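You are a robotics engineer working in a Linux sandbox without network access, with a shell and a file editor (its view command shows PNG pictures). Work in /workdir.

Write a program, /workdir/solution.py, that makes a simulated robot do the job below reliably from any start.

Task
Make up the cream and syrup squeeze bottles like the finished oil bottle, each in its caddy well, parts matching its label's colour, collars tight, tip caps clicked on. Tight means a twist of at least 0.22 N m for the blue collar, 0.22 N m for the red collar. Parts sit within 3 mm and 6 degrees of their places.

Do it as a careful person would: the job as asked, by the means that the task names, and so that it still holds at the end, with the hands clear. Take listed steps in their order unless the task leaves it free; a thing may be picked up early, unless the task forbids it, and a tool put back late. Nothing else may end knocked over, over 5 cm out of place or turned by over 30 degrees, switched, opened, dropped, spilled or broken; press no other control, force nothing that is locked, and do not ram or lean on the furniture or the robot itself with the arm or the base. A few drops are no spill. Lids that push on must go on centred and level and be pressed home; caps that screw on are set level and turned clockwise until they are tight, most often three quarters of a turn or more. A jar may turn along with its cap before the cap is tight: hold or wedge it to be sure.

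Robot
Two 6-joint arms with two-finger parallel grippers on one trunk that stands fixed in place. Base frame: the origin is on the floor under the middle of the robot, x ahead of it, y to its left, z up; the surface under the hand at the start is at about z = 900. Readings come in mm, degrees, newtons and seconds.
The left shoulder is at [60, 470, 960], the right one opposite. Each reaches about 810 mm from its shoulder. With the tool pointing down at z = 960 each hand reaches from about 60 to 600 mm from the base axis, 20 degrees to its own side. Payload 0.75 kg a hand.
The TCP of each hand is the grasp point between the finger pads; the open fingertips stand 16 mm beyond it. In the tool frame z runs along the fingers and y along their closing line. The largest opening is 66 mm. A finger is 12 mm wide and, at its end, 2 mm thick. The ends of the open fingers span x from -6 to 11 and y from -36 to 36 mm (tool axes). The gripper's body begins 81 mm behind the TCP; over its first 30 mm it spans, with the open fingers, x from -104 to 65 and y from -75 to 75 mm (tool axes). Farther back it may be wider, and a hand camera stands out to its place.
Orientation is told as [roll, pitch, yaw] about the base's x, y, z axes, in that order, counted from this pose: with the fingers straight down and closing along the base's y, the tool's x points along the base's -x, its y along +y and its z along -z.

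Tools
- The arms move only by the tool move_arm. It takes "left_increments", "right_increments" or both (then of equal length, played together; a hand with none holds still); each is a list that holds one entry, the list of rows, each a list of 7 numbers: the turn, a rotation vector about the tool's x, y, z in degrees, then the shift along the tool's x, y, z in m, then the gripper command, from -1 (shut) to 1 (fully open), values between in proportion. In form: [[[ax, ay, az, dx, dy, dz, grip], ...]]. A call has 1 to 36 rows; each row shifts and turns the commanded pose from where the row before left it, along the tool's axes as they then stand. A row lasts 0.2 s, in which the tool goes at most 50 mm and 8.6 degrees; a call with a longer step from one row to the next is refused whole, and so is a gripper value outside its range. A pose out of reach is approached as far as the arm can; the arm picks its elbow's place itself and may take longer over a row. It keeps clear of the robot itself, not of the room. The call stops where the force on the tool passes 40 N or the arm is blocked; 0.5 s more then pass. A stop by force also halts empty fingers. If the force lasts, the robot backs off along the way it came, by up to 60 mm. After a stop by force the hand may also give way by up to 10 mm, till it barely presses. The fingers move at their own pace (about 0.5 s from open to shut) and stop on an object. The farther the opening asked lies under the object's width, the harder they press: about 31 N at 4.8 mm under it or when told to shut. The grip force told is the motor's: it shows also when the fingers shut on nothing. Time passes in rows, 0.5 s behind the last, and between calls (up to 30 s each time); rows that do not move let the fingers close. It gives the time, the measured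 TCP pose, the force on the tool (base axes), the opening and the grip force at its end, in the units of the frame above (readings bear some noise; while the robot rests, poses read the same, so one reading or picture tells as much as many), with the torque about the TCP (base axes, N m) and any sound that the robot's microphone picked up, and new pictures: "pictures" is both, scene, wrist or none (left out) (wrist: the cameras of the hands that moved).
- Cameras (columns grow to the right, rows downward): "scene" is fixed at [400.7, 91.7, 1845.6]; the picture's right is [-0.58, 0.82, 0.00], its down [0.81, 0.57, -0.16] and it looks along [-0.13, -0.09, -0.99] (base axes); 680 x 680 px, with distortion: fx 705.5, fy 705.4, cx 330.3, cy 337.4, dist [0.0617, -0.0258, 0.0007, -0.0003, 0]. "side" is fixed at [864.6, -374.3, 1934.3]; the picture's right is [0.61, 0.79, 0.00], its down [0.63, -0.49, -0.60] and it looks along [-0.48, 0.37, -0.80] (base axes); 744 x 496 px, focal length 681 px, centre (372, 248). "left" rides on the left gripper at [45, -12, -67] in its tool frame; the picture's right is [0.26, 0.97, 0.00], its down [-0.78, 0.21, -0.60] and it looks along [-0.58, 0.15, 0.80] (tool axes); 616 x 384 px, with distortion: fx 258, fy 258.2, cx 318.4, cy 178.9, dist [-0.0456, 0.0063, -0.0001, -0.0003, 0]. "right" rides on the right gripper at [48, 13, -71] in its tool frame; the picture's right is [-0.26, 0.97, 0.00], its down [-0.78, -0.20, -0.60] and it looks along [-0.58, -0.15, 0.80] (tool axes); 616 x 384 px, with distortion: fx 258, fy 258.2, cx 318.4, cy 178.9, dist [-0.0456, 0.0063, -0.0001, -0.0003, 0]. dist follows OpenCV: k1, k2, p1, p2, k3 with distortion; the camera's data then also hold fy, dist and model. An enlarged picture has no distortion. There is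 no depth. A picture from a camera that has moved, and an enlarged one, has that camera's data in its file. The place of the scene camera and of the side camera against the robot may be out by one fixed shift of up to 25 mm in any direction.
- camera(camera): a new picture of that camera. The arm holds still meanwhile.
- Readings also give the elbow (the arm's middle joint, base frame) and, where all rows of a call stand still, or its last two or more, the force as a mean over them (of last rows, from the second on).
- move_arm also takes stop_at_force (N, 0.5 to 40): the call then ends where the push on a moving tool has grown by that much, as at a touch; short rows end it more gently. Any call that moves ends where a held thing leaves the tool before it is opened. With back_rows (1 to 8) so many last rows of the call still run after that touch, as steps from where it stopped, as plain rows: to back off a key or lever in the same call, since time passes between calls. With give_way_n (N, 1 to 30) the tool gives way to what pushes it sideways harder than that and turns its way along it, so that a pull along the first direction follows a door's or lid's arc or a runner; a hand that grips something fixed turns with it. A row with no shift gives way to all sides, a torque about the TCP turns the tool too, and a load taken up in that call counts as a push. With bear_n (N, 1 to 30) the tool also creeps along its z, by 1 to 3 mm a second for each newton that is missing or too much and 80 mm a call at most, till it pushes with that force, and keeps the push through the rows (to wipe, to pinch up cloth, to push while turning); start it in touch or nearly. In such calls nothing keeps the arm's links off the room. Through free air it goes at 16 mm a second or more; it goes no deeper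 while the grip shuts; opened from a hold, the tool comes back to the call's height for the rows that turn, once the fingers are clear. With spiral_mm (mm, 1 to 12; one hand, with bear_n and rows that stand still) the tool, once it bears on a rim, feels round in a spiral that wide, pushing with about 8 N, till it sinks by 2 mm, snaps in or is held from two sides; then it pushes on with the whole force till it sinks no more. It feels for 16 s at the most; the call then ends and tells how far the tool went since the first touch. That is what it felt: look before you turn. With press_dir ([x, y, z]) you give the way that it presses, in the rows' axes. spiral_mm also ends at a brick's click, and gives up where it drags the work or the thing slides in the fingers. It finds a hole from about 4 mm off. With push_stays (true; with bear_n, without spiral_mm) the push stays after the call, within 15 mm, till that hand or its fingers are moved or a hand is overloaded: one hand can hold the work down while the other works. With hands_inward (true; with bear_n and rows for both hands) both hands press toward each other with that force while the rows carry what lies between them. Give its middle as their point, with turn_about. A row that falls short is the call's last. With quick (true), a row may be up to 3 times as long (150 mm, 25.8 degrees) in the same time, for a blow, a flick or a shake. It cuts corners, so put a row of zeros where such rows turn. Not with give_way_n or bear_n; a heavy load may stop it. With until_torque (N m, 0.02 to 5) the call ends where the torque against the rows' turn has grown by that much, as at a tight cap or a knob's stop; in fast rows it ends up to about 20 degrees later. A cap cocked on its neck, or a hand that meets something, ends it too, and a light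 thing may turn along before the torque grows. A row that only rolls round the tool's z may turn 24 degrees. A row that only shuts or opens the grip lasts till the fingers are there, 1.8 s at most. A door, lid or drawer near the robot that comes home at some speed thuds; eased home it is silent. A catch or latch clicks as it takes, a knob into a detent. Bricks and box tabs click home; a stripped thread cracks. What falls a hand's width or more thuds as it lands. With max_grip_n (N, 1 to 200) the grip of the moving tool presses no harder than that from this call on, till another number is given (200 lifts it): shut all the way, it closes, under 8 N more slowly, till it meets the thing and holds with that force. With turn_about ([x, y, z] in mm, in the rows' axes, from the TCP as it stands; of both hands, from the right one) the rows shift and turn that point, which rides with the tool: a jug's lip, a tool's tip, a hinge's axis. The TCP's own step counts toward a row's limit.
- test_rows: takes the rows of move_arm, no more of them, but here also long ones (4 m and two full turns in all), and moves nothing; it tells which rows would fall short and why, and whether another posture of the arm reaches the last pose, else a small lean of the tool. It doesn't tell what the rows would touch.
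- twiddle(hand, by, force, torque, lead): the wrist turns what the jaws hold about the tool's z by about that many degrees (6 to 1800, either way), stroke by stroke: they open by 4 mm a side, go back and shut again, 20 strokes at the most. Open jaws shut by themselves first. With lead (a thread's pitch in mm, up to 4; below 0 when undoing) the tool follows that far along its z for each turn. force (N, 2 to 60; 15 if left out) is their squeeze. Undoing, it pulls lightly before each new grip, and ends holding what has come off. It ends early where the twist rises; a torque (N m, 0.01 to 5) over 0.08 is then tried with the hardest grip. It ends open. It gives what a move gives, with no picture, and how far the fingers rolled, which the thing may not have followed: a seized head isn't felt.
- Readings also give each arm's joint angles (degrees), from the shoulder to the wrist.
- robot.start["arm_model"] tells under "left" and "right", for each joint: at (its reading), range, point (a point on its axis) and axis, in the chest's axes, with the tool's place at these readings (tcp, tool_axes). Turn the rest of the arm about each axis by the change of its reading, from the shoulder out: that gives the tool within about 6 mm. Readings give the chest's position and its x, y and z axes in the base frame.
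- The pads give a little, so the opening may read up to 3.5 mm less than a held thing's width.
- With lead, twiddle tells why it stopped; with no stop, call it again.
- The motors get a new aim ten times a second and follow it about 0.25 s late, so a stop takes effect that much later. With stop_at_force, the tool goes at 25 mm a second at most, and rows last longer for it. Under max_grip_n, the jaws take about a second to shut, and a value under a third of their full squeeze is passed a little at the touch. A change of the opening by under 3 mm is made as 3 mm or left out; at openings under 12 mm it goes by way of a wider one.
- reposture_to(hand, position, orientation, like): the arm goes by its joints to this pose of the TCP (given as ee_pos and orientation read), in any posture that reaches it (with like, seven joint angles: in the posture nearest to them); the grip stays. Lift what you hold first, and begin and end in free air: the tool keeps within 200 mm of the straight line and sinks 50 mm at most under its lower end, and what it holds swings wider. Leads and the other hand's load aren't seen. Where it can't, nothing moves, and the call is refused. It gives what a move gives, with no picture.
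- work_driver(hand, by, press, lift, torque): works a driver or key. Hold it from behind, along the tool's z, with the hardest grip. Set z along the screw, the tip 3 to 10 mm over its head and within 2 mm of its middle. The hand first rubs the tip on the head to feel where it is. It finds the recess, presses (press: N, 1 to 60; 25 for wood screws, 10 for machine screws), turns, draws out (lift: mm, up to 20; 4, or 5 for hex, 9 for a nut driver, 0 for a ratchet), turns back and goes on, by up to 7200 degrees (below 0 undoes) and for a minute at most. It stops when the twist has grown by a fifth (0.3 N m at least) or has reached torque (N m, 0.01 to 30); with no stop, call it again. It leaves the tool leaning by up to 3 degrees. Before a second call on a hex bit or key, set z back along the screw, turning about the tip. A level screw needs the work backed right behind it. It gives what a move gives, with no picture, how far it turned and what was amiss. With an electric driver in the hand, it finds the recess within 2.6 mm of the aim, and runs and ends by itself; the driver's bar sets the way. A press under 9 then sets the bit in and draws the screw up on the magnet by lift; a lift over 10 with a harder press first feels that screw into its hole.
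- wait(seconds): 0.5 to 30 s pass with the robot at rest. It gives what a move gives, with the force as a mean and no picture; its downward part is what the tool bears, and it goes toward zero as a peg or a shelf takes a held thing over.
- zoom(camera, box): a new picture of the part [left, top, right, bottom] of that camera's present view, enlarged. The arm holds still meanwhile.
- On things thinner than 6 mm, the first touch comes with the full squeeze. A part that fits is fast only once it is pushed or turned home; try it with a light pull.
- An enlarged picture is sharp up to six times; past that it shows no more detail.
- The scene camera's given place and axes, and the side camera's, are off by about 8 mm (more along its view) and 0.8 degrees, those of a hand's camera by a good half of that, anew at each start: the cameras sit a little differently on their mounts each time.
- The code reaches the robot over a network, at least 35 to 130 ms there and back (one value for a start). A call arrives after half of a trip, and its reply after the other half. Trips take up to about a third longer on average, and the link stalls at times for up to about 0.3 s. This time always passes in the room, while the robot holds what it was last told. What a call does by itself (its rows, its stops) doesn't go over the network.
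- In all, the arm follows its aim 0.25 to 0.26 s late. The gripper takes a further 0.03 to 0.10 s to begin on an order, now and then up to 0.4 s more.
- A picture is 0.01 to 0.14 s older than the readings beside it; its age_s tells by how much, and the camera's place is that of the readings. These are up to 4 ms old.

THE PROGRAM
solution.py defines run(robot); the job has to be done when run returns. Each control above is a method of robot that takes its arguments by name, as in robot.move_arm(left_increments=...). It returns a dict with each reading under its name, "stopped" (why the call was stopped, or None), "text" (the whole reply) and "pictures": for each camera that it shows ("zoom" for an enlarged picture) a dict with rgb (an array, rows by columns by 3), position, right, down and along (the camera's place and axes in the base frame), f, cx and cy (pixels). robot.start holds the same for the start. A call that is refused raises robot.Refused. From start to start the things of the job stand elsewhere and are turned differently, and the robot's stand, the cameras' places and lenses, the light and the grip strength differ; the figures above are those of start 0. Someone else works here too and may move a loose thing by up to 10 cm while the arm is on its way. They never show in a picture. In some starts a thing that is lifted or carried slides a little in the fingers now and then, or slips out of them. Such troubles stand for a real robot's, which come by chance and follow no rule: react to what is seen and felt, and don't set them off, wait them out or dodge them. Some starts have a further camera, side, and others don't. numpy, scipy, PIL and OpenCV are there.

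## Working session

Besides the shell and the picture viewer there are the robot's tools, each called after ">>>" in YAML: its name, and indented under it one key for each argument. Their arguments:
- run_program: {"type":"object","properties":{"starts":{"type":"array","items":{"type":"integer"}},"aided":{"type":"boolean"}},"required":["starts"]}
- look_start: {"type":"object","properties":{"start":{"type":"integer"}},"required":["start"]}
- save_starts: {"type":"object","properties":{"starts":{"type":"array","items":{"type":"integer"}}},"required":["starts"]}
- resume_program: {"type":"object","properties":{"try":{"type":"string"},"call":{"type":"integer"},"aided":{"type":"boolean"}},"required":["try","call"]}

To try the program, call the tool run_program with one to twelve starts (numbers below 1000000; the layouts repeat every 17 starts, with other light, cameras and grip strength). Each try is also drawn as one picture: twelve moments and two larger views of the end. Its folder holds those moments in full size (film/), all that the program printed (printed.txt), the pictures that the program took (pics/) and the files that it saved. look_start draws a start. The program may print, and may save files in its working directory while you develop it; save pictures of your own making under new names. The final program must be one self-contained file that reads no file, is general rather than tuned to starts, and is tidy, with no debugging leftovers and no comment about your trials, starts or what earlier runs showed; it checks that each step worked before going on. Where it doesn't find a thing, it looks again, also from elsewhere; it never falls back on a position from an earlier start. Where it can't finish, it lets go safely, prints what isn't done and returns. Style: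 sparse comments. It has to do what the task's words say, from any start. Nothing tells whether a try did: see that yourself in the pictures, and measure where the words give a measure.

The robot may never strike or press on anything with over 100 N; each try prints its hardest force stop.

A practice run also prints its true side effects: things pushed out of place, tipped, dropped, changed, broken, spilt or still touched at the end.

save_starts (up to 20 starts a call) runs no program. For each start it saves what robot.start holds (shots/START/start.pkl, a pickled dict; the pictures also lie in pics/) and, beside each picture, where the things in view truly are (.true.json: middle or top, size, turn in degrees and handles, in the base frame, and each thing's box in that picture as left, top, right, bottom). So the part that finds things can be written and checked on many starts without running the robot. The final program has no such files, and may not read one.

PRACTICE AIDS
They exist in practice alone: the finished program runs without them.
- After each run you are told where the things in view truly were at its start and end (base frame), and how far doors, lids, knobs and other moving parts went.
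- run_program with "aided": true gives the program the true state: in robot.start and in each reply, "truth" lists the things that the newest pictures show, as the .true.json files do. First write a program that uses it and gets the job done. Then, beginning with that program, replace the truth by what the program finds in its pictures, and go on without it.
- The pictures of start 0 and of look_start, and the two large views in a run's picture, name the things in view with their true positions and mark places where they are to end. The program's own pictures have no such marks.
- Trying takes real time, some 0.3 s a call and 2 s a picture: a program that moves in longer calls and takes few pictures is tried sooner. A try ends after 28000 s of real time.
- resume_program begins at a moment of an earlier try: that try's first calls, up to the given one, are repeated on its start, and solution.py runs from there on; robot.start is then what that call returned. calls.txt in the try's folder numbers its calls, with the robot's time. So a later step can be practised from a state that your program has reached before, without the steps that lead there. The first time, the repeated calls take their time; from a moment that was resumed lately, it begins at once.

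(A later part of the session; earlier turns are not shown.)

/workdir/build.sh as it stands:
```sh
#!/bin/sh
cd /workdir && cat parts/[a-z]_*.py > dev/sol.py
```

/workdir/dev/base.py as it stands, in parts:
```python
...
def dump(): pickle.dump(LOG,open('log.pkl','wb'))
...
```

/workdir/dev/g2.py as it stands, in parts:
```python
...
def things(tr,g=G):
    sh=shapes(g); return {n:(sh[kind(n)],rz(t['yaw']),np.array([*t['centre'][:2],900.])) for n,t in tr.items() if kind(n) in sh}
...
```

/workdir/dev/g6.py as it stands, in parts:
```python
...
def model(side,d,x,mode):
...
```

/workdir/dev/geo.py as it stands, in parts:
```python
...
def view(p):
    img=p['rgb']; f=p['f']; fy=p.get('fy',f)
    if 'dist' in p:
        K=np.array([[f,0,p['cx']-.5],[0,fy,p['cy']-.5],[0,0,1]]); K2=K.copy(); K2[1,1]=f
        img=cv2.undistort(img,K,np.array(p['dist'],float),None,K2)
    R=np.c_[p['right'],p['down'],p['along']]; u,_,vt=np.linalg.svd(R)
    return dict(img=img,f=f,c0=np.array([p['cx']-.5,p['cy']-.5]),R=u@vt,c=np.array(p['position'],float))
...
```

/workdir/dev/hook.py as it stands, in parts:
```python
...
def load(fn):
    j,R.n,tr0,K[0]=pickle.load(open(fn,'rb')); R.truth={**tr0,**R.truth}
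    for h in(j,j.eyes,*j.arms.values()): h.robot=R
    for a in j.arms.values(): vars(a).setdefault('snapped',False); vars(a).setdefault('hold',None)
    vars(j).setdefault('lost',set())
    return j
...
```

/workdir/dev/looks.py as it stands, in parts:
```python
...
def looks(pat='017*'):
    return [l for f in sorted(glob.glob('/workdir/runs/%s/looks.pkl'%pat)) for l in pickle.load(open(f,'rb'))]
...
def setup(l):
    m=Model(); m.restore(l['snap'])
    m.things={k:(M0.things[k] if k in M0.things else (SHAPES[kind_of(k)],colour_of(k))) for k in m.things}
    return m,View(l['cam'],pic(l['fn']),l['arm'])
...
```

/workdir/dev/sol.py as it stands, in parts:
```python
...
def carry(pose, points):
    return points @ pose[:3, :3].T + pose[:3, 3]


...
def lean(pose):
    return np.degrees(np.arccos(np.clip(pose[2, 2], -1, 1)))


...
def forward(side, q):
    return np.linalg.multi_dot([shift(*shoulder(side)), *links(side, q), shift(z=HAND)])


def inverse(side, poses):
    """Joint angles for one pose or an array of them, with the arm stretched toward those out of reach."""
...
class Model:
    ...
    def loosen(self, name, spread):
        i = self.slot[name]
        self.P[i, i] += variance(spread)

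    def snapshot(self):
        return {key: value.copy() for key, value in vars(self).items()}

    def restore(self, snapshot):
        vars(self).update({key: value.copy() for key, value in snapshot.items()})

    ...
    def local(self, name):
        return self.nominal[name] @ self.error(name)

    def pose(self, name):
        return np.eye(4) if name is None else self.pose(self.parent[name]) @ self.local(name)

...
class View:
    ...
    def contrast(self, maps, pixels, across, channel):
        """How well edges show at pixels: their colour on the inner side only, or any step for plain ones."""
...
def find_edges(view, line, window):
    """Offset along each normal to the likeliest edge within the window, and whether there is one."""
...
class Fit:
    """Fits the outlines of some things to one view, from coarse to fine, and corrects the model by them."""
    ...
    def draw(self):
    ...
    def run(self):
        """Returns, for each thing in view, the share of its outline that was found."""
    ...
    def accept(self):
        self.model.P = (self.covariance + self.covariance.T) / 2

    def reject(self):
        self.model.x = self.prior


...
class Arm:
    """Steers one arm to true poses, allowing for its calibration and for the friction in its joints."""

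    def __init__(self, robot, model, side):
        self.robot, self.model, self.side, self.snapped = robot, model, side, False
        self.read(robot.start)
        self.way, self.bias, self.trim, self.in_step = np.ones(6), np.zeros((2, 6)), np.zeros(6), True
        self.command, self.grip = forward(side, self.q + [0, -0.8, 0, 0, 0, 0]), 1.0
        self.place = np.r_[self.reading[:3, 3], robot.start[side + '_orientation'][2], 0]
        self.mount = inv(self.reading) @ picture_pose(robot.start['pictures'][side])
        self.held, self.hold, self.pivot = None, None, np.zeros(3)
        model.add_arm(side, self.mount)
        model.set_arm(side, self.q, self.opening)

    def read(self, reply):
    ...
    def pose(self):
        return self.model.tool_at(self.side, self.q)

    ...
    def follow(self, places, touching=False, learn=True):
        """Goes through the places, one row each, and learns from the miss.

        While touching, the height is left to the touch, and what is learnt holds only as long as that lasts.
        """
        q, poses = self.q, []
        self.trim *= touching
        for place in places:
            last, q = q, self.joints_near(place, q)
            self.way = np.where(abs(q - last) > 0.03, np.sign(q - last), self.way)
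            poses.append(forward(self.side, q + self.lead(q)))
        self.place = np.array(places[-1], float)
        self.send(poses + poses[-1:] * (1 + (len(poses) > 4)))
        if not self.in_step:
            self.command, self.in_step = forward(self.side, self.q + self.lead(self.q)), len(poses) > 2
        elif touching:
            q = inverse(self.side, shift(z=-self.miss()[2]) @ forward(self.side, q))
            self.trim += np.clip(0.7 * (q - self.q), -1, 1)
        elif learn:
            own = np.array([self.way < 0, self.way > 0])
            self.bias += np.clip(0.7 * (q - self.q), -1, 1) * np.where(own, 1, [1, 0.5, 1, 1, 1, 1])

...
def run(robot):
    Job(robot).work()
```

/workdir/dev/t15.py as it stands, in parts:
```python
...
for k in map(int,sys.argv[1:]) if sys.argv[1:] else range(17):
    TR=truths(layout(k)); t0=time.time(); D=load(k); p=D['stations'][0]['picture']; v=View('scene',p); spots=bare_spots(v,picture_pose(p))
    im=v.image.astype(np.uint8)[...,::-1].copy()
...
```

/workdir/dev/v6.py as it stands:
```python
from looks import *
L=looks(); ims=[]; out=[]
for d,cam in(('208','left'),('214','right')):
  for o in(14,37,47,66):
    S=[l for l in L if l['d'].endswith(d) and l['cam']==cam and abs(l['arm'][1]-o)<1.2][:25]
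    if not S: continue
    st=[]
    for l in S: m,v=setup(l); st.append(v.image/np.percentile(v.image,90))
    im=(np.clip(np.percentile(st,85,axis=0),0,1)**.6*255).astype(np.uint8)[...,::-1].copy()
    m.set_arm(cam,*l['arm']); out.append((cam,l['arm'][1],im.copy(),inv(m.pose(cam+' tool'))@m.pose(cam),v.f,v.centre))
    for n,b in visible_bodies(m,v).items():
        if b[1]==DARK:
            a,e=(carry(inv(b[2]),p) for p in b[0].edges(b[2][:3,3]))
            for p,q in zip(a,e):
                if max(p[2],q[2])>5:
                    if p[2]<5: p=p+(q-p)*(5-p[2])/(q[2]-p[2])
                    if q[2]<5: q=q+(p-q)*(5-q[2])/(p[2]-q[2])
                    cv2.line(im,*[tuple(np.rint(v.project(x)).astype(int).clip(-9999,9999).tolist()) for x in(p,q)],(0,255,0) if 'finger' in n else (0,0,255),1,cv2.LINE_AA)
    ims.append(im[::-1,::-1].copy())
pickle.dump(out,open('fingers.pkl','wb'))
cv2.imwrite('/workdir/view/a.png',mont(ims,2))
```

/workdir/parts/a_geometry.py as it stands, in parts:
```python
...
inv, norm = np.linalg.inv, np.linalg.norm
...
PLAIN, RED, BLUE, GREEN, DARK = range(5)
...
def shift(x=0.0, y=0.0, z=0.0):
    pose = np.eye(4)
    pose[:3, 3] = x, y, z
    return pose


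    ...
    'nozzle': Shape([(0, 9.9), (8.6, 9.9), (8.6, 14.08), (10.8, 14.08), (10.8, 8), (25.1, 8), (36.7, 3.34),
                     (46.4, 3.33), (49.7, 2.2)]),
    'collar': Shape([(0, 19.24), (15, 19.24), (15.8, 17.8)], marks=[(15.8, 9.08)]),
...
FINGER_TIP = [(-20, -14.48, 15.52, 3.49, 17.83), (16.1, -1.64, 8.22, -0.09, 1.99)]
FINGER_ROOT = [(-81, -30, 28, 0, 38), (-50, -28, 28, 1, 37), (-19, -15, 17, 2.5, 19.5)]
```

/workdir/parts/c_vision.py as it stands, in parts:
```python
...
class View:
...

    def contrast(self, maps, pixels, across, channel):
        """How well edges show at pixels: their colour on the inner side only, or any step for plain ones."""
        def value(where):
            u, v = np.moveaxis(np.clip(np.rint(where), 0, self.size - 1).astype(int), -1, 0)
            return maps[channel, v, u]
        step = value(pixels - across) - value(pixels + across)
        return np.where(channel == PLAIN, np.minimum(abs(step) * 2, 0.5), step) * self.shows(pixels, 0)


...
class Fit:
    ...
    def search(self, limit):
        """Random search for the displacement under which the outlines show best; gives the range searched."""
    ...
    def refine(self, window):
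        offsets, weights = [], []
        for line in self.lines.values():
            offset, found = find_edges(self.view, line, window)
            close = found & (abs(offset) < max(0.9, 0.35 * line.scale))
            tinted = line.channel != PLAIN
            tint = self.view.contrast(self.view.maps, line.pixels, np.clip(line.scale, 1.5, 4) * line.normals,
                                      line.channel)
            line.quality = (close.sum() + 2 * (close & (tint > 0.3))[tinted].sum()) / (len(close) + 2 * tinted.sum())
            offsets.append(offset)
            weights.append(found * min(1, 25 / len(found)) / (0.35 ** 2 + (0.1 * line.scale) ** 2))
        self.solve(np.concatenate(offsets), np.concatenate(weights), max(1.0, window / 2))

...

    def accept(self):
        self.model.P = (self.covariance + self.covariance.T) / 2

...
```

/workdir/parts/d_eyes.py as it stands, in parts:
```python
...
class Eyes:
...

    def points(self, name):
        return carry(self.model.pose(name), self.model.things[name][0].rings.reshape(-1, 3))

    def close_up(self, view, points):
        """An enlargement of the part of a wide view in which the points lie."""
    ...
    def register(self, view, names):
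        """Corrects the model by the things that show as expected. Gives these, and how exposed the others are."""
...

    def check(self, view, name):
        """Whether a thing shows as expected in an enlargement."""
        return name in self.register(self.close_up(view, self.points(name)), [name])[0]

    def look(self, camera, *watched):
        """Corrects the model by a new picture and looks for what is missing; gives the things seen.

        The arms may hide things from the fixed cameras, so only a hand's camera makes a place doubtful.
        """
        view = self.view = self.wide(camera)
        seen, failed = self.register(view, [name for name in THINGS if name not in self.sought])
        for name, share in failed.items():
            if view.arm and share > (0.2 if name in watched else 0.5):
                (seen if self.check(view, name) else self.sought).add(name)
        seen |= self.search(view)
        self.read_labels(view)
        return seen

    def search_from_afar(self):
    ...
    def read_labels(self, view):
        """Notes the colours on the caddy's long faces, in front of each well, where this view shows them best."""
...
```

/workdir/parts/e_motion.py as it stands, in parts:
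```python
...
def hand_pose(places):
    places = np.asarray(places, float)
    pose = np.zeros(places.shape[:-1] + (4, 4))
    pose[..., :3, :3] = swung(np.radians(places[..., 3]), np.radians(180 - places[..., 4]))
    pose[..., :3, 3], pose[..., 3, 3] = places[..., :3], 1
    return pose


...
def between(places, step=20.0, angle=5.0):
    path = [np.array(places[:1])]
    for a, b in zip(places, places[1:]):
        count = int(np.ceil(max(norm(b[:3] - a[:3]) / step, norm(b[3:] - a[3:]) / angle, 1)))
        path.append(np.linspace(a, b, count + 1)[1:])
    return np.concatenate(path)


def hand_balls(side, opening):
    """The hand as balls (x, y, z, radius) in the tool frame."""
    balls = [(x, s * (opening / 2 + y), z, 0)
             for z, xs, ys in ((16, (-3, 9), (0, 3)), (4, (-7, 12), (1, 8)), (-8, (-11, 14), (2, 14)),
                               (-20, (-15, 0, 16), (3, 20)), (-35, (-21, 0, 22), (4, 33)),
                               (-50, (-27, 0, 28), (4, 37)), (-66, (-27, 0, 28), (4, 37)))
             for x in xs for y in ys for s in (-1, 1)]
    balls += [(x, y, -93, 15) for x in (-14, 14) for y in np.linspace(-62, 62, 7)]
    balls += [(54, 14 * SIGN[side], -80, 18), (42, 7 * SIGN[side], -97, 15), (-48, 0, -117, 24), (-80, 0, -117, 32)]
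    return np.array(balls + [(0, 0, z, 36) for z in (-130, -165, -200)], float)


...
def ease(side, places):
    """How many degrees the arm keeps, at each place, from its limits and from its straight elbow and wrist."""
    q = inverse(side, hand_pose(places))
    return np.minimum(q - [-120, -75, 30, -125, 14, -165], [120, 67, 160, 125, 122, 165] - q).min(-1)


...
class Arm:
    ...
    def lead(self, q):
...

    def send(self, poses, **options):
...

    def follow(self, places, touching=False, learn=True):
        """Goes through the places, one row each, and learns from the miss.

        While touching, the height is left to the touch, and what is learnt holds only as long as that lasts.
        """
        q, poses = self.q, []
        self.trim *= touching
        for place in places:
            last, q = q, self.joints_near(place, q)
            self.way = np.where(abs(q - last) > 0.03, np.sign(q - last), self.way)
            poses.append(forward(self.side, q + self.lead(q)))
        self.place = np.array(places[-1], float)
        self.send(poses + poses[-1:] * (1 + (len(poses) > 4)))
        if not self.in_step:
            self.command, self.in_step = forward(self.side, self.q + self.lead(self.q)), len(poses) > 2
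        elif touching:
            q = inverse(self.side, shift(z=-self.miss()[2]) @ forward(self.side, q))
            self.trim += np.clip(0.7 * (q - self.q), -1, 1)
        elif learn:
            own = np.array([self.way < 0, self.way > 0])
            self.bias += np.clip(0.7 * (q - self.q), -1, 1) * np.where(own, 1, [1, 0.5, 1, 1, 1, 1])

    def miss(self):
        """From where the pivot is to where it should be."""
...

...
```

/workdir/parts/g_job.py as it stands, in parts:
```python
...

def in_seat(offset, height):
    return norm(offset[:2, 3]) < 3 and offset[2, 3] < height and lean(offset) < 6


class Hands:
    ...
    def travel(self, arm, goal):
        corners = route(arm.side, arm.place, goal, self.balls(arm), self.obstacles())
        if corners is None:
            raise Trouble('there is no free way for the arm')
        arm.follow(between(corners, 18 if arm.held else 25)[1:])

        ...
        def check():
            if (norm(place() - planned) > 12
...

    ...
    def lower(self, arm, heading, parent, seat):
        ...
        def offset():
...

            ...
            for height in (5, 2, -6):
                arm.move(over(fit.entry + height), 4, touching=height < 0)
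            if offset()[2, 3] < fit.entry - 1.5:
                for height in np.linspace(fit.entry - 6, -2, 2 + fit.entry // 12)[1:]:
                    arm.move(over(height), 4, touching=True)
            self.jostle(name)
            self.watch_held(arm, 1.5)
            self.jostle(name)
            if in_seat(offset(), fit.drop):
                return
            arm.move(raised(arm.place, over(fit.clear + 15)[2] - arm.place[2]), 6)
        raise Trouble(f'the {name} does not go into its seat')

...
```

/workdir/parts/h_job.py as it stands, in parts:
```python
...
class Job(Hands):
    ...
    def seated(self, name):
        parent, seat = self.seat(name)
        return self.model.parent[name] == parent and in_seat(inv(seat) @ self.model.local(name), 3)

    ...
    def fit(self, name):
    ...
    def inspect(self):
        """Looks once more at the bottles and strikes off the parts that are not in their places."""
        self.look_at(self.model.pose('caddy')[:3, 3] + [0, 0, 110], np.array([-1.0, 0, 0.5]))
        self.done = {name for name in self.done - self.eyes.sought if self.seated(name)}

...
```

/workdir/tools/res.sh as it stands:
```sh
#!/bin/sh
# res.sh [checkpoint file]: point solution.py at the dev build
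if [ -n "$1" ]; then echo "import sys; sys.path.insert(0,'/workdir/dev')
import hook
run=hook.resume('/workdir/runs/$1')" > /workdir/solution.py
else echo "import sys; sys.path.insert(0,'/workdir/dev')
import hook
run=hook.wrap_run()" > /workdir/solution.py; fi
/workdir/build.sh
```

View /workdir/view/a.png

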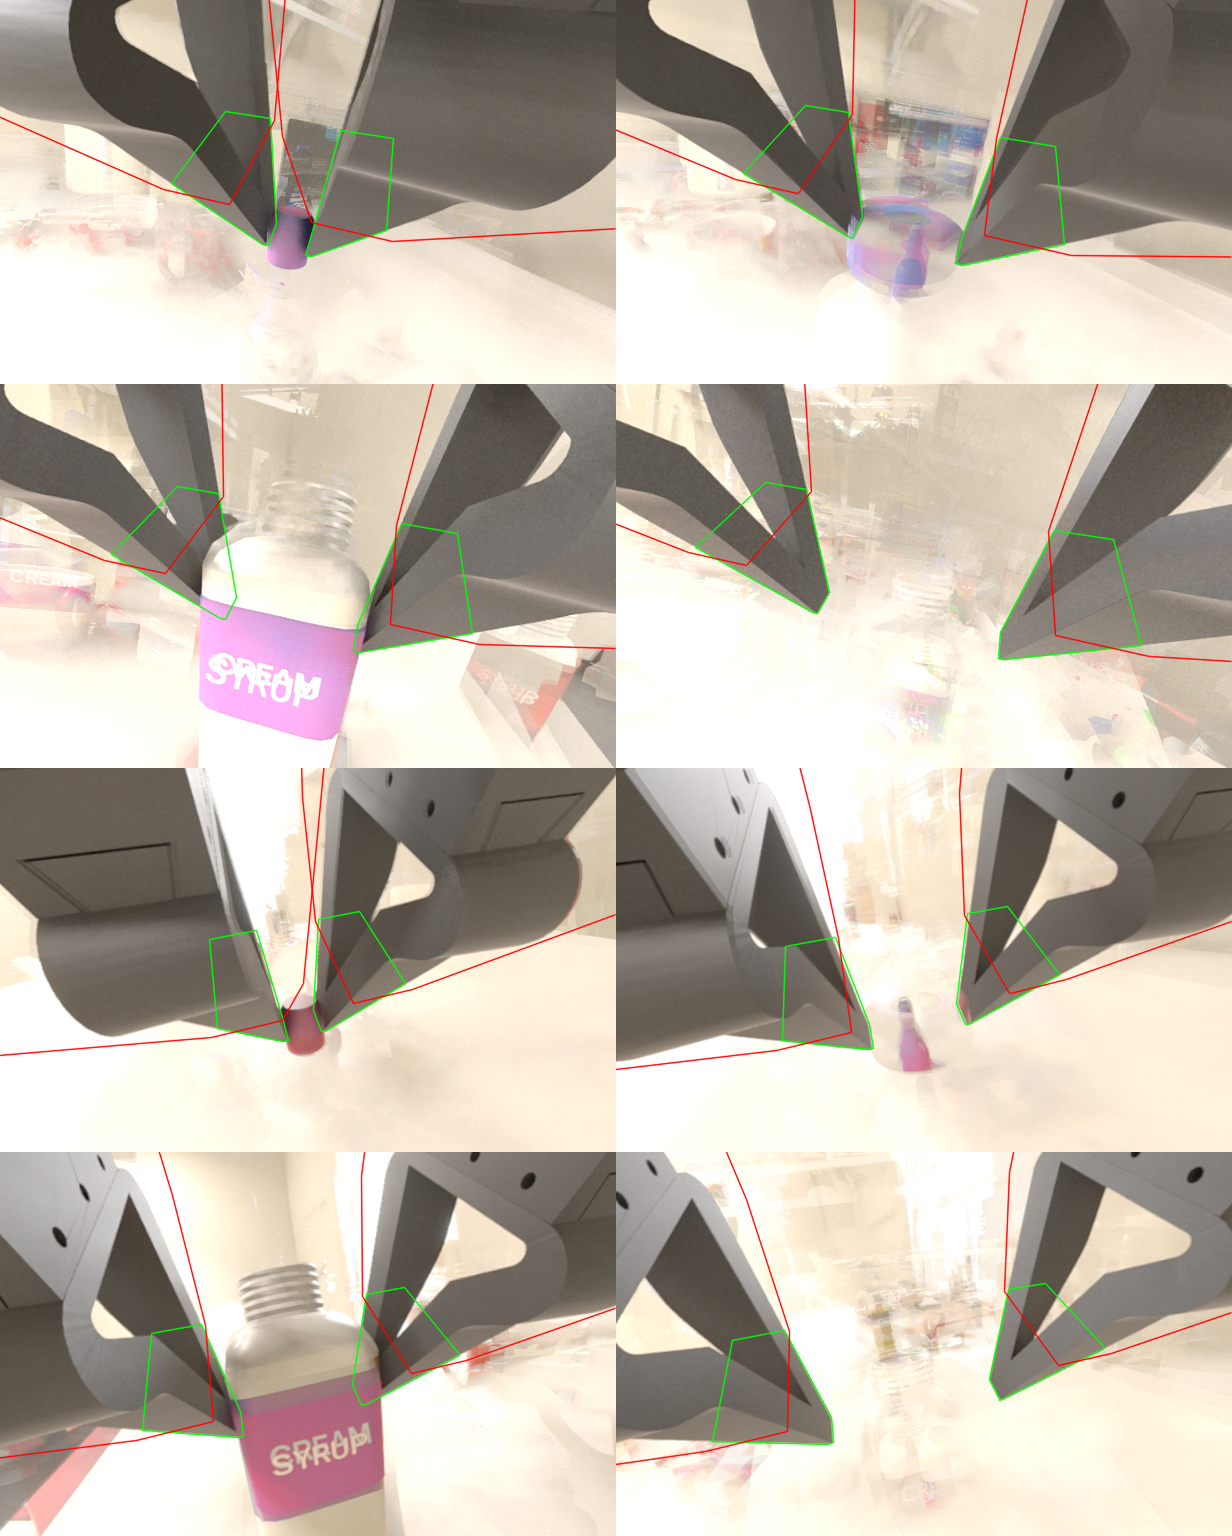

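```bash
cd /workdir; python3 - <<'EOF'
import re
p='parts/a_geometry.py'; s=open(p).read()
s=s.replace("(46.4, 3.33), (49.7, 2.2)]),","(46.4, 3.33), (49.7, 2.2)], creases=[3]),")
s=s.replace("FINGER_ROOT = [(-81, -30, 28, 0, 38), (-50, -28, 28, 1, 37), (-19, -15, 17, 2.5, 19.5)]","FINGER_ROOT = [(-81, -30, 28, 8.5, 38), (-50, -26, 22.5, 6, 37), (-19, -14.5, 16, 3.2, 19)]")
open(p,'w').write(s)
EOF
./build.sh; cd dev; python3 v6.py; python3 - <<'EOF'
import cv2
a=cv2.imread('/workdir/view/a.png'); cv2.imwrite('/workdir/view/b.png',cv2.resize(a,None,fx=.7,fy=.7,interpolation=cv2.INTER_AREA))
EOF
cat > v7.py <<'EOF'
from looks import *
L=looks(); part=int(sys.argv[1]); R=np.random.default_rng(part); out=[]
def feats(f,n):
    l=f.lines[n]; v=f.view; off,found=find_edges(v,l,2); close=found&(abs(off)<max(.9,.35*l.scale)); t=l.channel!=PLAIN
    tint=v.contrast(v.maps,l.pixels,np.clip(l.scale,1.5,4)*l.normals,l.channel)
    p=l.pixels-np.clip(2.5*l.scale,2.5,8)*l.normals; u,w=np.clip(np.rint(p),0,v.size-1).astype(int).T
    return dict(close=close,t=t,tint=tint,inner=v.maps[l.channel,w,u],share=l.share,scale=l.scale,S=f.surprise)
for i,l in enumerate(L):
    if i%2!=part: continue
    m,v=setup(l); names=[n for n in l['names']]
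    f=Fit(m,v,names); q=f.run()
    if not q: continue
    f.draw()
    for n in f.lines: out.append(dict(i=i,n=n,d=0,held=n in l['held'],**feats(f,n)))
    c=[n for n in f.lines if f.lines[n].share>.5 and n in l['seen'] and m.parent[n] is None or n in l['held']]
    if not c: continue
    n=c[R.integers(len(c))]; f.reject(); f=Fit(m,v,[k for k in l['seen'] if k!=n]); 
    if f.run(): f.accept()
    snap=m.snapshot()
    for d in (R.uniform(3,8),R.uniform(8,20),R.uniform(20,100)):
        m.restore(snap); a=R.uniform(0,6.283); T=m.pose(n); m.nominal[n]=inv(m.pose(m.parent[n]))@shift(d*np.cos(a),d*np.sin(a))@m.pose(m.parent[n])@m.nominal[n]
        g=Fit(m,v,[n])
        if g.run() and g.draw(): out.append(dict(i=i,n=n,d=d,held=n in l['held'],left=norm((inv(T)@m.pose(n))[:3,3]),**feats(g,n)))
pickle.dump(out,open('v7_%d.pkl'%part,'wb'))
EOF
(python3 v7.py 0 & python3 v7.py 1; wait) 2>&1 | tail -5
```

```text
Still running in the background as job /tmp/bash_jobs.1000/a8799d0b8aa0 (pid 5057).
```

View /workdir/view/b.png

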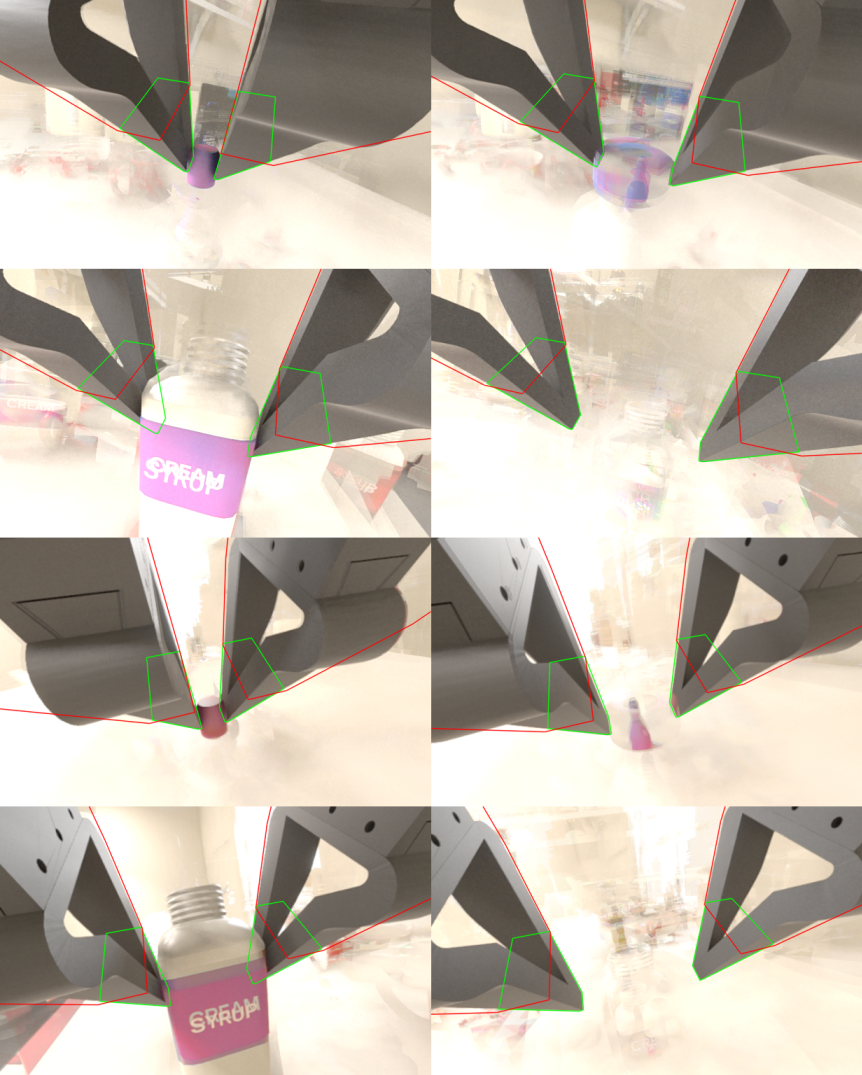

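```bash
cd /workdir; sed -i 's/FINGER_ROOT = .*/FINGER_ROOT = [(-81, -30, 28, 8.5, 44), (-50, -26, 23.5, 6.2, 44), (-19, -14.5, 16, 3.2, 19)]/' parts/a_geometry.py; sed -i 's/\[-120, -75, 30, -125, 14, -165\]/[-120, -75, 40, -125, 14, -165]/' parts/e_motion.py; cat dev/fake.py | head -30; cat tools/lay.py | head -20; cat /tmp/bash_jobs.1000/a8799d0b8aa0/rc
```

```text
from data import *
class Fake:
    """serves pictures of one recorded station; zooms from its tiles"""
    def __init__(s,D): s.D=D; s.start=dict(D['start'],pictures=dict(D['start_pictures'])); s.zooms=0
    def goto(s,st):
        s.st=st; p=st['picture']; v=view_of(s.D,st); big=cv2.resize(v.image,None,fx=3,fy=3,interpolation=cv2.INTER_CUBIC)
        for t in st['tiles']:
            k=3*p['f']/t['f']; M=np.array([[k,0,3*p['cx']-.5-k*(t['cx']-.5)],[0,k,3*p['cy']-.5-k*(t['cy']-.5)]])
            w=cv2.warpAffine(t['rgb'].astype(np.float32),M,big.shape[1::-1],borderMode=cv2.BORDER_REPLICATE); a=cv2.warpAffine(np.ones(t['rgb'].shape[:2],np.float32),M,big.shape[1::-1])>.2; G=np.polyfit(np.log(w[a][::37].ravel()+8),np.log(big[a][::37].clip(0).ravel()+8),1); big[a]=np.exp(np.polyval(G,np.log(w[a]+8)))-8
        s.big=big
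    def camera(s,camera): return {'pictures':{camera:s.st['picture']}}
    def zoom(s,camera,box):
        s.zooms+=1; p=s.st['picture']; l,t,r,b=box
        return {'pictures':{'zoom':dict({k:p[k] for k in('position','right','down','along')},rgb=s.big[3*t:3*b,3*l:3*r].clip(0,255),f=3*p['f'],cx=3*(p['cx']-l),cy=3*(p['cy']-t))}}
import json,glob,sys
def layout(s):
    o={}
    for f in glob.glob(f'/workdir/shots/{s}/pics/*.true.json'):
        for t in json.load(open(f))['things']: o[t['name']]=t
    return o
if __name__=='__main__':
    for t in layout(0).values(): print(str(t)[:250])
    names=['stone caddy','cream squeeze bottle','syrup squeeze bottle','finished oil bottle','blue nozzle','blue collar','blue tip cap','red nozzle','red collar','red tip cap']
    for s in range(17):
        L=layout(s); print(s,' | '.join(('%d,%d'%tuple(L[n]['centre'][:2])+(',%d'%L[n]['yaw'] if i<3 else '')) if n in L else '?' for i,n in enumerate(names)))cat: /tmp/bash_jobs.1000/a8799d0b8aa0/rc: No such file or directory
```

```bash
cd /workdir; ./build.sh; cd dev; sed -i 's/spots=bare_spots(v,picture_pose(p))/spots=bare_spots(v,picture_pose(p),min(t["centre"][0] for t in TR.values())+10)/' t15.py; (python3 t15.py > t15.out 2>&1 &) ; cat > v8.py <<'EOF'
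from dbg import *
D=pickle.load(open('v7_0.pkl','rb'))+pickle.load(open('v7_1.pkl','rb'))
def Q(d,w,th): return (d['close'].sum()+w*(d['close']&(d['tint']>th))[d['t']].sum())/(len(d['close'])+w*d['t'].sum())-max(d['S']-22,0)/35*(d['d']>0)
def fill(d,th=.15): return (d['inner'][d['t']]>th).mean() if d['t'].sum()>3 else np.nan
pos=[d for d in D if d['d']==0 and (d['share']>.5 or d['held'])]
print(len(pos))
for nm,f in (('old',lambda d:Q(d,2,.3)),('w2.1',lambda d:Q(d,2,.1)),('w1.1',lambda d:Q(d,1,.1)),('w1.3',lambda d:Q(d,1,.3)),('w0',lambda d:Q(d,0,.1)),('fill',fill),('fill.3',lambda d:fill(d,.3))):
    print(nm)
    for lab,S in [('pos',pos),('held',[d for d in pos if d['held']])]:
        print('  ',lab,len(S),np.nanpercentile([f(d) for d in S],[.3,1,2,5,10,50]))
    for a,b in((2.5,5),(5,10),(10,20),(20,200)):
        S=[d for d in D if d['d']>0 and a<d['left']<b and d['share']>.5]
        print('   neg',a,b,len(S),np.nanpercentile([f(d) for d in S],[50,80,90,95,98,99.5]))
EOF
python3 v8.py
```

```text
1668
old
   pos 1668 [0.24 0.51 0.58 0.67 0.76 0.92]
   held 307 [0.46 0.54 0.58 0.64 0.69 0.89]
   neg 2.5 5 169 [0.23 0.53 0.67 0.81 0.94 1.  ]
   neg 5 10 296 [0.11 0.29 0.39 0.49 0.68 0.87]
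   neg 10 20 383 [0.09 0.22 0.33 0.4  0.49 0.54]
   neg 20 200 333 [0.04 0.12 0.17 0.25 0.38 0.47]
w2.1
   pos 1668 [0.24 0.52 0.62 0.71 0.79 0.93]
   held 307 [0.47 0.57 0.62 0.66 0.71 0.9 ]
   neg 2.5 5 169 [0.25 0.53 0.69 0.83 0.96 1.  ]
   neg 5 10 296 [0.12 0.3  0.39 0.49 0.71 0.89]
   neg 10 20 383 [0.09 0.23 0.34 0.42 0.5  0.55]
   neg 20 200 333 [0.04 0.12 0.17 0.25 0.39 0.47]
w1.1
   pos 1668 [0.24 0.58 0.66 0.73 0.8  0.92]
   held 307 [0.53 0.62 0.65 0.7  0.74 0.9 ]
   neg 2.5 5 169 [0.25 0.52 0.69 0.83 0.95 1.  ]
   neg 5 10 296 [0.13 0.31 0.39 0.49 0.71 0.87]
   neg 10 20 383 [0.11 0.25 0.34 0.42 0.51 0.56]
   neg 20 200 333 [0.05 0.15 0.2  0.27 0.39 0.47]
w1.3
   pos 1668 [0.24 0.56 0.64 0.71 0.78 0.91]
   held 307 [0.52 0.6  0.64 0.69 0.73 0.88]
   neg 2.5 5 169 [0.24 0.52 0.68 0.81 0.94 1.  ]
   neg 5 10 296 [0.13 0.31 0.39 0.49 0.71 0.86]
   neg 10 20 383 [0.11 0.24 0.34 0.42 0.5  0.56]
   neg 20 200 333 [0.05 0.15 0.2  0.27 0.39 0.47]
w0
   pos 1668 [0.29 0.64 0.71 0.78 0.81 0.93]
   held 307 [0.59 0.66 0.67 0.76 0.81 0.9 ]
   neg 2.5 5 169 [0.28 0.55 0.68 0.85 0.94 1.  ]
   neg 5 10 296 [0.17 0.33 0.43 0.5  0.72 0.84]
   neg 10 20 383 [0.16 0.29 0.35 0.42 0.52 0.59]
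   neg 20 200 333 [0.08 0.2  0.27 0.33 0.43 0.49]
fill
   pos 1668 [0.48 0.65 0.72 0.8  0.88 1.  ]
   held 307 [0.49 0.6  0.66 0.71 0.74 1.  ]
   neg 2.5 5 169 [0.84 1.   1.   1.   1.   1.  ]
   neg 5 10 296 [0.61 0.76 0.96 1.   1.   1.  ]
   neg 10 20 383 [0.42 0.61 0.74 0.95 1.   1.  ]
   neg 20 200 333 [0.   0.29 0.41 0.56 0.67 0.85]
fill.3
   pos 1668 [0.48 0.63 0.69 0.77 0.84 1.  ]
   held 307 [0.49 0.57 0.63 0.69 0.72 1.  ]
   neg 2.5 5 169 [0.8 1.  1.  1.  1.  1. ]
   neg 5 10 296 [0.59 0.75 0.94 1.   1.   1.  ]
   neg 10 20 383 [0.42 0.6  0.73 0.94 1.   1.  ]
   neg 20 200 333 [0.   0.29 0.4  0.54 0.65 0.85]
```

```bash
cd /workdir; python3 - <<'EOF'
def sub(p,a,b):
    p='parts/'+p; s=open(p).read(); assert s.count(a)==1,(p,a,s.count(a)); open(p,'w').write(s.replace(a,b))
sub('c_vision.py',"line.quality = (close.sum() + 2 * (close & (tint > 0.3))[tinted].sum()) / (len(close) + 2 * tinted.sum())",
 "line.quality = np.r_[close, (close & (tint > 0.12))[tinted]].mean()")
sub('c_vision.py','''    def accept(self):''','''    def filled(self):
        """The things whose outlines enclose their colour, which is all that shows before a like background."""
        names = set()
        for name, line in self.lines.items():
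            inner = self.view.values(self.view.maps, line.pixels - np.clip(2.5 * line.scale, 2.5, 8) * line.normals,
                                     line.channel)[line.channel != PLAIN]
            if len(inner) > 3 and (inner > 0.2).mean() > 0.8:
                names.add(name)
        return names

    def accept(self):''')
sub('c_vision.py','''    def contrast(self, maps, pixels, across, channel):
        """How well edges show at pixels: their colour on the inner side only, or any step for plain ones."""
        def value(where):
            u, v = np.moveaxis(np.clip(np.rint(where), 0, self.size - 1).astype(int), -1, 0)
            return maps[channel, v, u]
        step = value(pixels - across) - value(pixels + across)
''','''    def values(self, maps, pixels, channel):
        u, v = np.moveaxis(np.clip(np.rint(pixels), 0, self.size - 1).astype(int), -1, 0)
        return maps[channel, v, u]

    def contrast(self, maps, pixels, across, channel):
        """How well edges show at pixels: their colour on the inner side only, or any step for plain ones."""
        step = self.values(maps, pixels - across, channel) - self.values(maps, pixels + across, channel)
''')
sub('d_eyes.py','''    def check(self, view, name):
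        """Whether a thing shows as expected in an enlargement."""
        return name in self.register(self.close_up(view, self.points(name)), [name])[0]

''','')
sub('d_eyes.py','''    def points(self, name):
        return carry(self.model.pose(name), self.model.things[name][0].rings.reshape(-1, 3))

''','')
sub('d_eyes.py','''        for name, share in failed.items():
            if view.arm and share > (0.2 if name in watched else 0.5):
                (seen if self.check(view, name) else self.sought).add(name)
        seen |= self.search(view)
        self.read_labels(view)
        return seen
''','''        doubted = Fit(self.model, view, [name for name, share in failed.items() if view.arm and (
            share > 0.2 if name in watched else share > 0.5 and self.model.parent[name] is None)])
        doubted.draw()
        filled = doubted.filled()
        self.sought.update(name for name in doubted.names if name in watched or name not in filled)
        seen |= self.search(view) | filled
        self.sought -= filled
        self.read_labels(view)
        return seen
''')
sub('e_motion.py','''def hand_balls(side, opening):''','''def paced(side, path):
    """The path with more places where the shoulder would have to turn fast."""
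    rows = np.r_[0, np.cumsum(np.maximum(abs(np.diff(inverse(side, hand_pose(path))[:, 1])) / 1.8, 1))]
    return np.array([np.interp(np.linspace(0, rows[-1], int(np.ceil(rows[-1])) + 1), rows, v) for v in path.T]).T


def hand_balls(side, opening):''')
sub('e_motion.py','''    def follow(self, places, touching=False, learn=True):
        """Goes through the places, one row each, and learns from the miss.

        While touching, the height is left to the touch, and what is learnt holds only as long as that lasts.
        """
        q, poses = self.q, []
''','''    def follow(self, places, touching=False, learn=True, brisk=False):
        """Goes through the places, one row each, and learns from the miss.

        While touching, the height is left to the touch, and what is learnt holds only as long as that lasts.
        On brisk moves the shoulder, which lags, is told a row early when it has to lift.
        """
        q, aims = self.q, []
''')
sub('e_motion.py','''            poses.append(forward(self.side, q + self.lead(q)))
        self.place = np.array(places[-1], float)
        self.send(poses + poses[-1:] * (1 + (len(poses) > 4)))
        if not self.in_step:
            self.command, self.in_step = forward(self.side, self.q + self.lead(self.q)), len(poses) > 2
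        elif touching:
''','''            aims.append(q + self.lead(q))
        if brisk:
            for aim, following in zip(aims, aims[1:]):
                aim[1] = min(aim[1], following[1])
        self.place = np.array(places[-1], float)
        self.send([forward(self.side, aim) for aim in aims + aims[-1:] * (1 + (len(aims) > 4))])
        if not self.in_step:
            self.command, self.in_step = forward(self.side, self.q + self.lead(self.q)), len(aims) > 2
        elif touching:
            self.model.loosen(self.side + ' tool', (0.15, 0.15, 0.15, 0.8, 0.8, 0.8))
''')
sub('g_job.py',"arm.follow(between(corners, 18 if arm.held else 25)[1:])","arm.follow(paced(arm.side, between(corners, 18 if arm.held else 25))[1:], brisk=True)")
sub('g_job.py','''def in_seat(offset, height):
    return norm(offset[:2, 3]) < 3 and offset[2, 3] < height and lean(offset) < 6''','''def in_seat(offset, height, tilt):
    return norm(offset[:2, 3]) < 5 and offset[2, 3] < height and lean(offset) < tilt''')
sub('g_job.py',"in_seat(offset(), fit.drop)","in_seat(offset(), fit.drop, 10)")
sub('h_job.py',"in_seat(inv(seat) @ self.model.local(name), 3)","in_seat(inv(seat) @ self.model.local(name), 3, 6)")
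sub('h_job.py',"np.array([-1.0, 0, 0.5]))","np.array([-1.0, 0, 0.5]), *self.done)")
EOF
cat dev/t15.out
```

```text
0 19 9s  rbo/l28:2 bbo/l28:2 rno/l28:8 rco/l35:0 [l35 100:12] rca/l35:1 bno/l28:8 bco/l35:0 [l28 100:12] bca/l42:4
1 20 7s  rbo/r56:7 rno/r42:10 rco/l42:1 [l49 80:16] rca/r49:4 bbo/l35:1 bno/l28:8 bco/l35:0 [l28 100:12] bca/l35:1
2 20 11s  rbo/l49:8 rno/r28:23* rco/l35:0 [l28 100:12] rca/l42:4 bbo/l42:2 bno/l28:8 bco/l28:0 [l21 80:15] bca/l35:1
3 20 7s  rbo/r35:0 rno/r35:8 rco/r42:1 [r49 100:14] rca/r42:2 bbo/l42:2 bno/l42:10 bco/l42:2 [l49 80:16] bca/l42:2
4 20 11s  bbo/l35:1 bno/l35:8 bco/l42:1 [l49 100:14] bca/l42:2 rbo/l49:4 rno/r56:19 rco/r35:15* [l28 100:12] rca/l42:3
5 20 9s  bbo/l35:2 bno/l35:9 bco/l42:1 [l42 80:15] bca/l42:2 rbo/l56:5 rno/l28:8 rco/l49:4 [l28 100:12] rca/l28:1
```

```bash
cd /workdir; python3 - <<'EOF'
def sub(p,a,b):
    p='parts/'+p; s=open(p).read(); assert s.count(a)==1,(p,a,s.count(a)); open(p,'w').write(s.replace(a,b))
sub('e_motion.py',"            self.model.loosen(self.side + ' tool', (0.15, 0.15, 0.15, 0.8, 0.8, 0.8))\n","")
sub('e_motion.py',"        self.trim *= touching\n","        if touching or self.trim.any():\n            self.model.loosen(self.side + ' tool', self.FLEX)\n        self.trim *= touching\n")
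sub('e_motion.py','''in its joints."""

    def __init__(self, robot, model, side):''','''in its joints."""

    FLEX = (0.15, 0.15, 0.15, 0.8, 0.8, 0.8)

    def __init__(self, robot, model, side):''')
EOF
sleep 150; cat dev/t15.out; tools/res.sh; cat solution.py; awk 'length>120' dev/sol.py
```

```text
0 19 9s  rbo/l28:2 bbo/l28:2 rno/l28:8 rco/l35:0 [l35 100:12] rca/l35:1 bno/l28:8 bco/l35:0 [l28 100:12] bca/l42:4
1 20 7s  rbo/r56:7 rno/r42:10 rco/l42:1 [l49 80:16] rca/r49:4 bbo/l35:1 bno/l28:8 bco/l35:0 [l28 100:12] bca/l35:1
2 20 11s  rbo/l49:8 rno/r28:23* rco/l35:0 [l28 100:12] rca/l42:4 bbo/l42:2 bno/l28:8 bco/l28:0 [l21 80:15] bca/l35:1
3 20 7s  rbo/r35:0 rno/r35:8 rco/r42:1 [r49 100:14] rca/r42:2 bbo/l42:2 bno/l42:10 bco/l42:2 [l49 80:16] bca/l42:2
4 20 11s  bbo/l35:1 bno/l35:8 bco/l42:1 [l49 100:14] bca/l42:2 rbo/l49:4 rno/r56:19 rco/r35:15* [l28 100:12] rca/l42:3
5 20 9s  bbo/l35:2 bno/l35:9 bco/l42:1 [l42 80:15] bca/l42:2 rbo/l56:5 rno/l28:8 rco/l49:4 [l28 100:12] rca/l28:1
6 20 10s  bbo/l35:0 bno/l35:9 bco/l42:1 [l49 100:14] bca/l42:2 rbo/r49:5 rno/l49:12 rco/r35:15* [l28 100:12] rca/l28:1
7 20 8s  rbo/r42:2 rno/r35:9 rco/r42:3 [r49 100:14] rca/r42:2 bbo/l35:2 bno/r28:8 bco/l35:1 [r28 100:12] bca/l35:1
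8 20 8s  rbo/r35:1 rno/l42:10 rco/r35:0 [r42 100:13] rca/r35:1 bbo/l35:1 bno/l21:11 bco/l35:0 [l28 100:12] bca/l28:1
9 20 7s  bbo/l35:1 rbo/r42:1 bno/l28:8 bco/l35:1 [l35 100:12] bca/l35:1 rno/l42:10 rco/r42:1 [r49 100:14] rca/r42:2
10 20 11s  aside blue collar 20 bbo/r56:7 bno/r49:12 bco/l35:0 [l28 100:12] bca/l35:1 rbo/r35:1 rno/r35:8 rco/r35:0 [r42 100:13] rca/r35:1
11 20 12s  rbo/r49:3 rno/r42:11 rco/r49:3 [r56 80:18] rca/r49:6 bbo/l35:46*N bno/r28:8 bco/r42:1 [r35 100:12] bca/r35:1
12 20 8s  bbo/l49:4 rbo/r35:1 bno/l42:10 bco/l42:2 [r42 80:15] bca/l42:2 rno/r28:8 rco/r35:0 [l28 100:12] rca/r35:1
13 20 8s  rbo/l49:5 rno/l49:11 rco/l28:5 [l28 100:12] rca/l35:1 bbo/l35:3 bno/l28:8 bco/l35:0 [l28 100:12] bca/l35:1
14 20 9s  rbo/r35:0 bbo/r35:2 rno/r28:8 rco/r35:0 [r28 100:12] rca/r28:1 bno/r28:8 bco/r35:0 [r21 100:12] bca/r35:1
15 20 15s  rbo/r35:2 rno/r28:8 rco/r35:0 [r28 100:12] rca/l21:25* bbo/l35:1 bno/l28:10 bco/l35:0 [l35 100:12] bca/l35:1
16 20 8s  rbo/r42:2 bbo/l35:0 rno/l35:9 rco/l42:1 [l42 80:15] rca/r42:2 bno/l28:8 bco/l35:0 [l28 100:12] bca/l28:1
import sys; sys.path.insert(0,'/workdir/dev')
import hook
run=hook.wrap_run()
```

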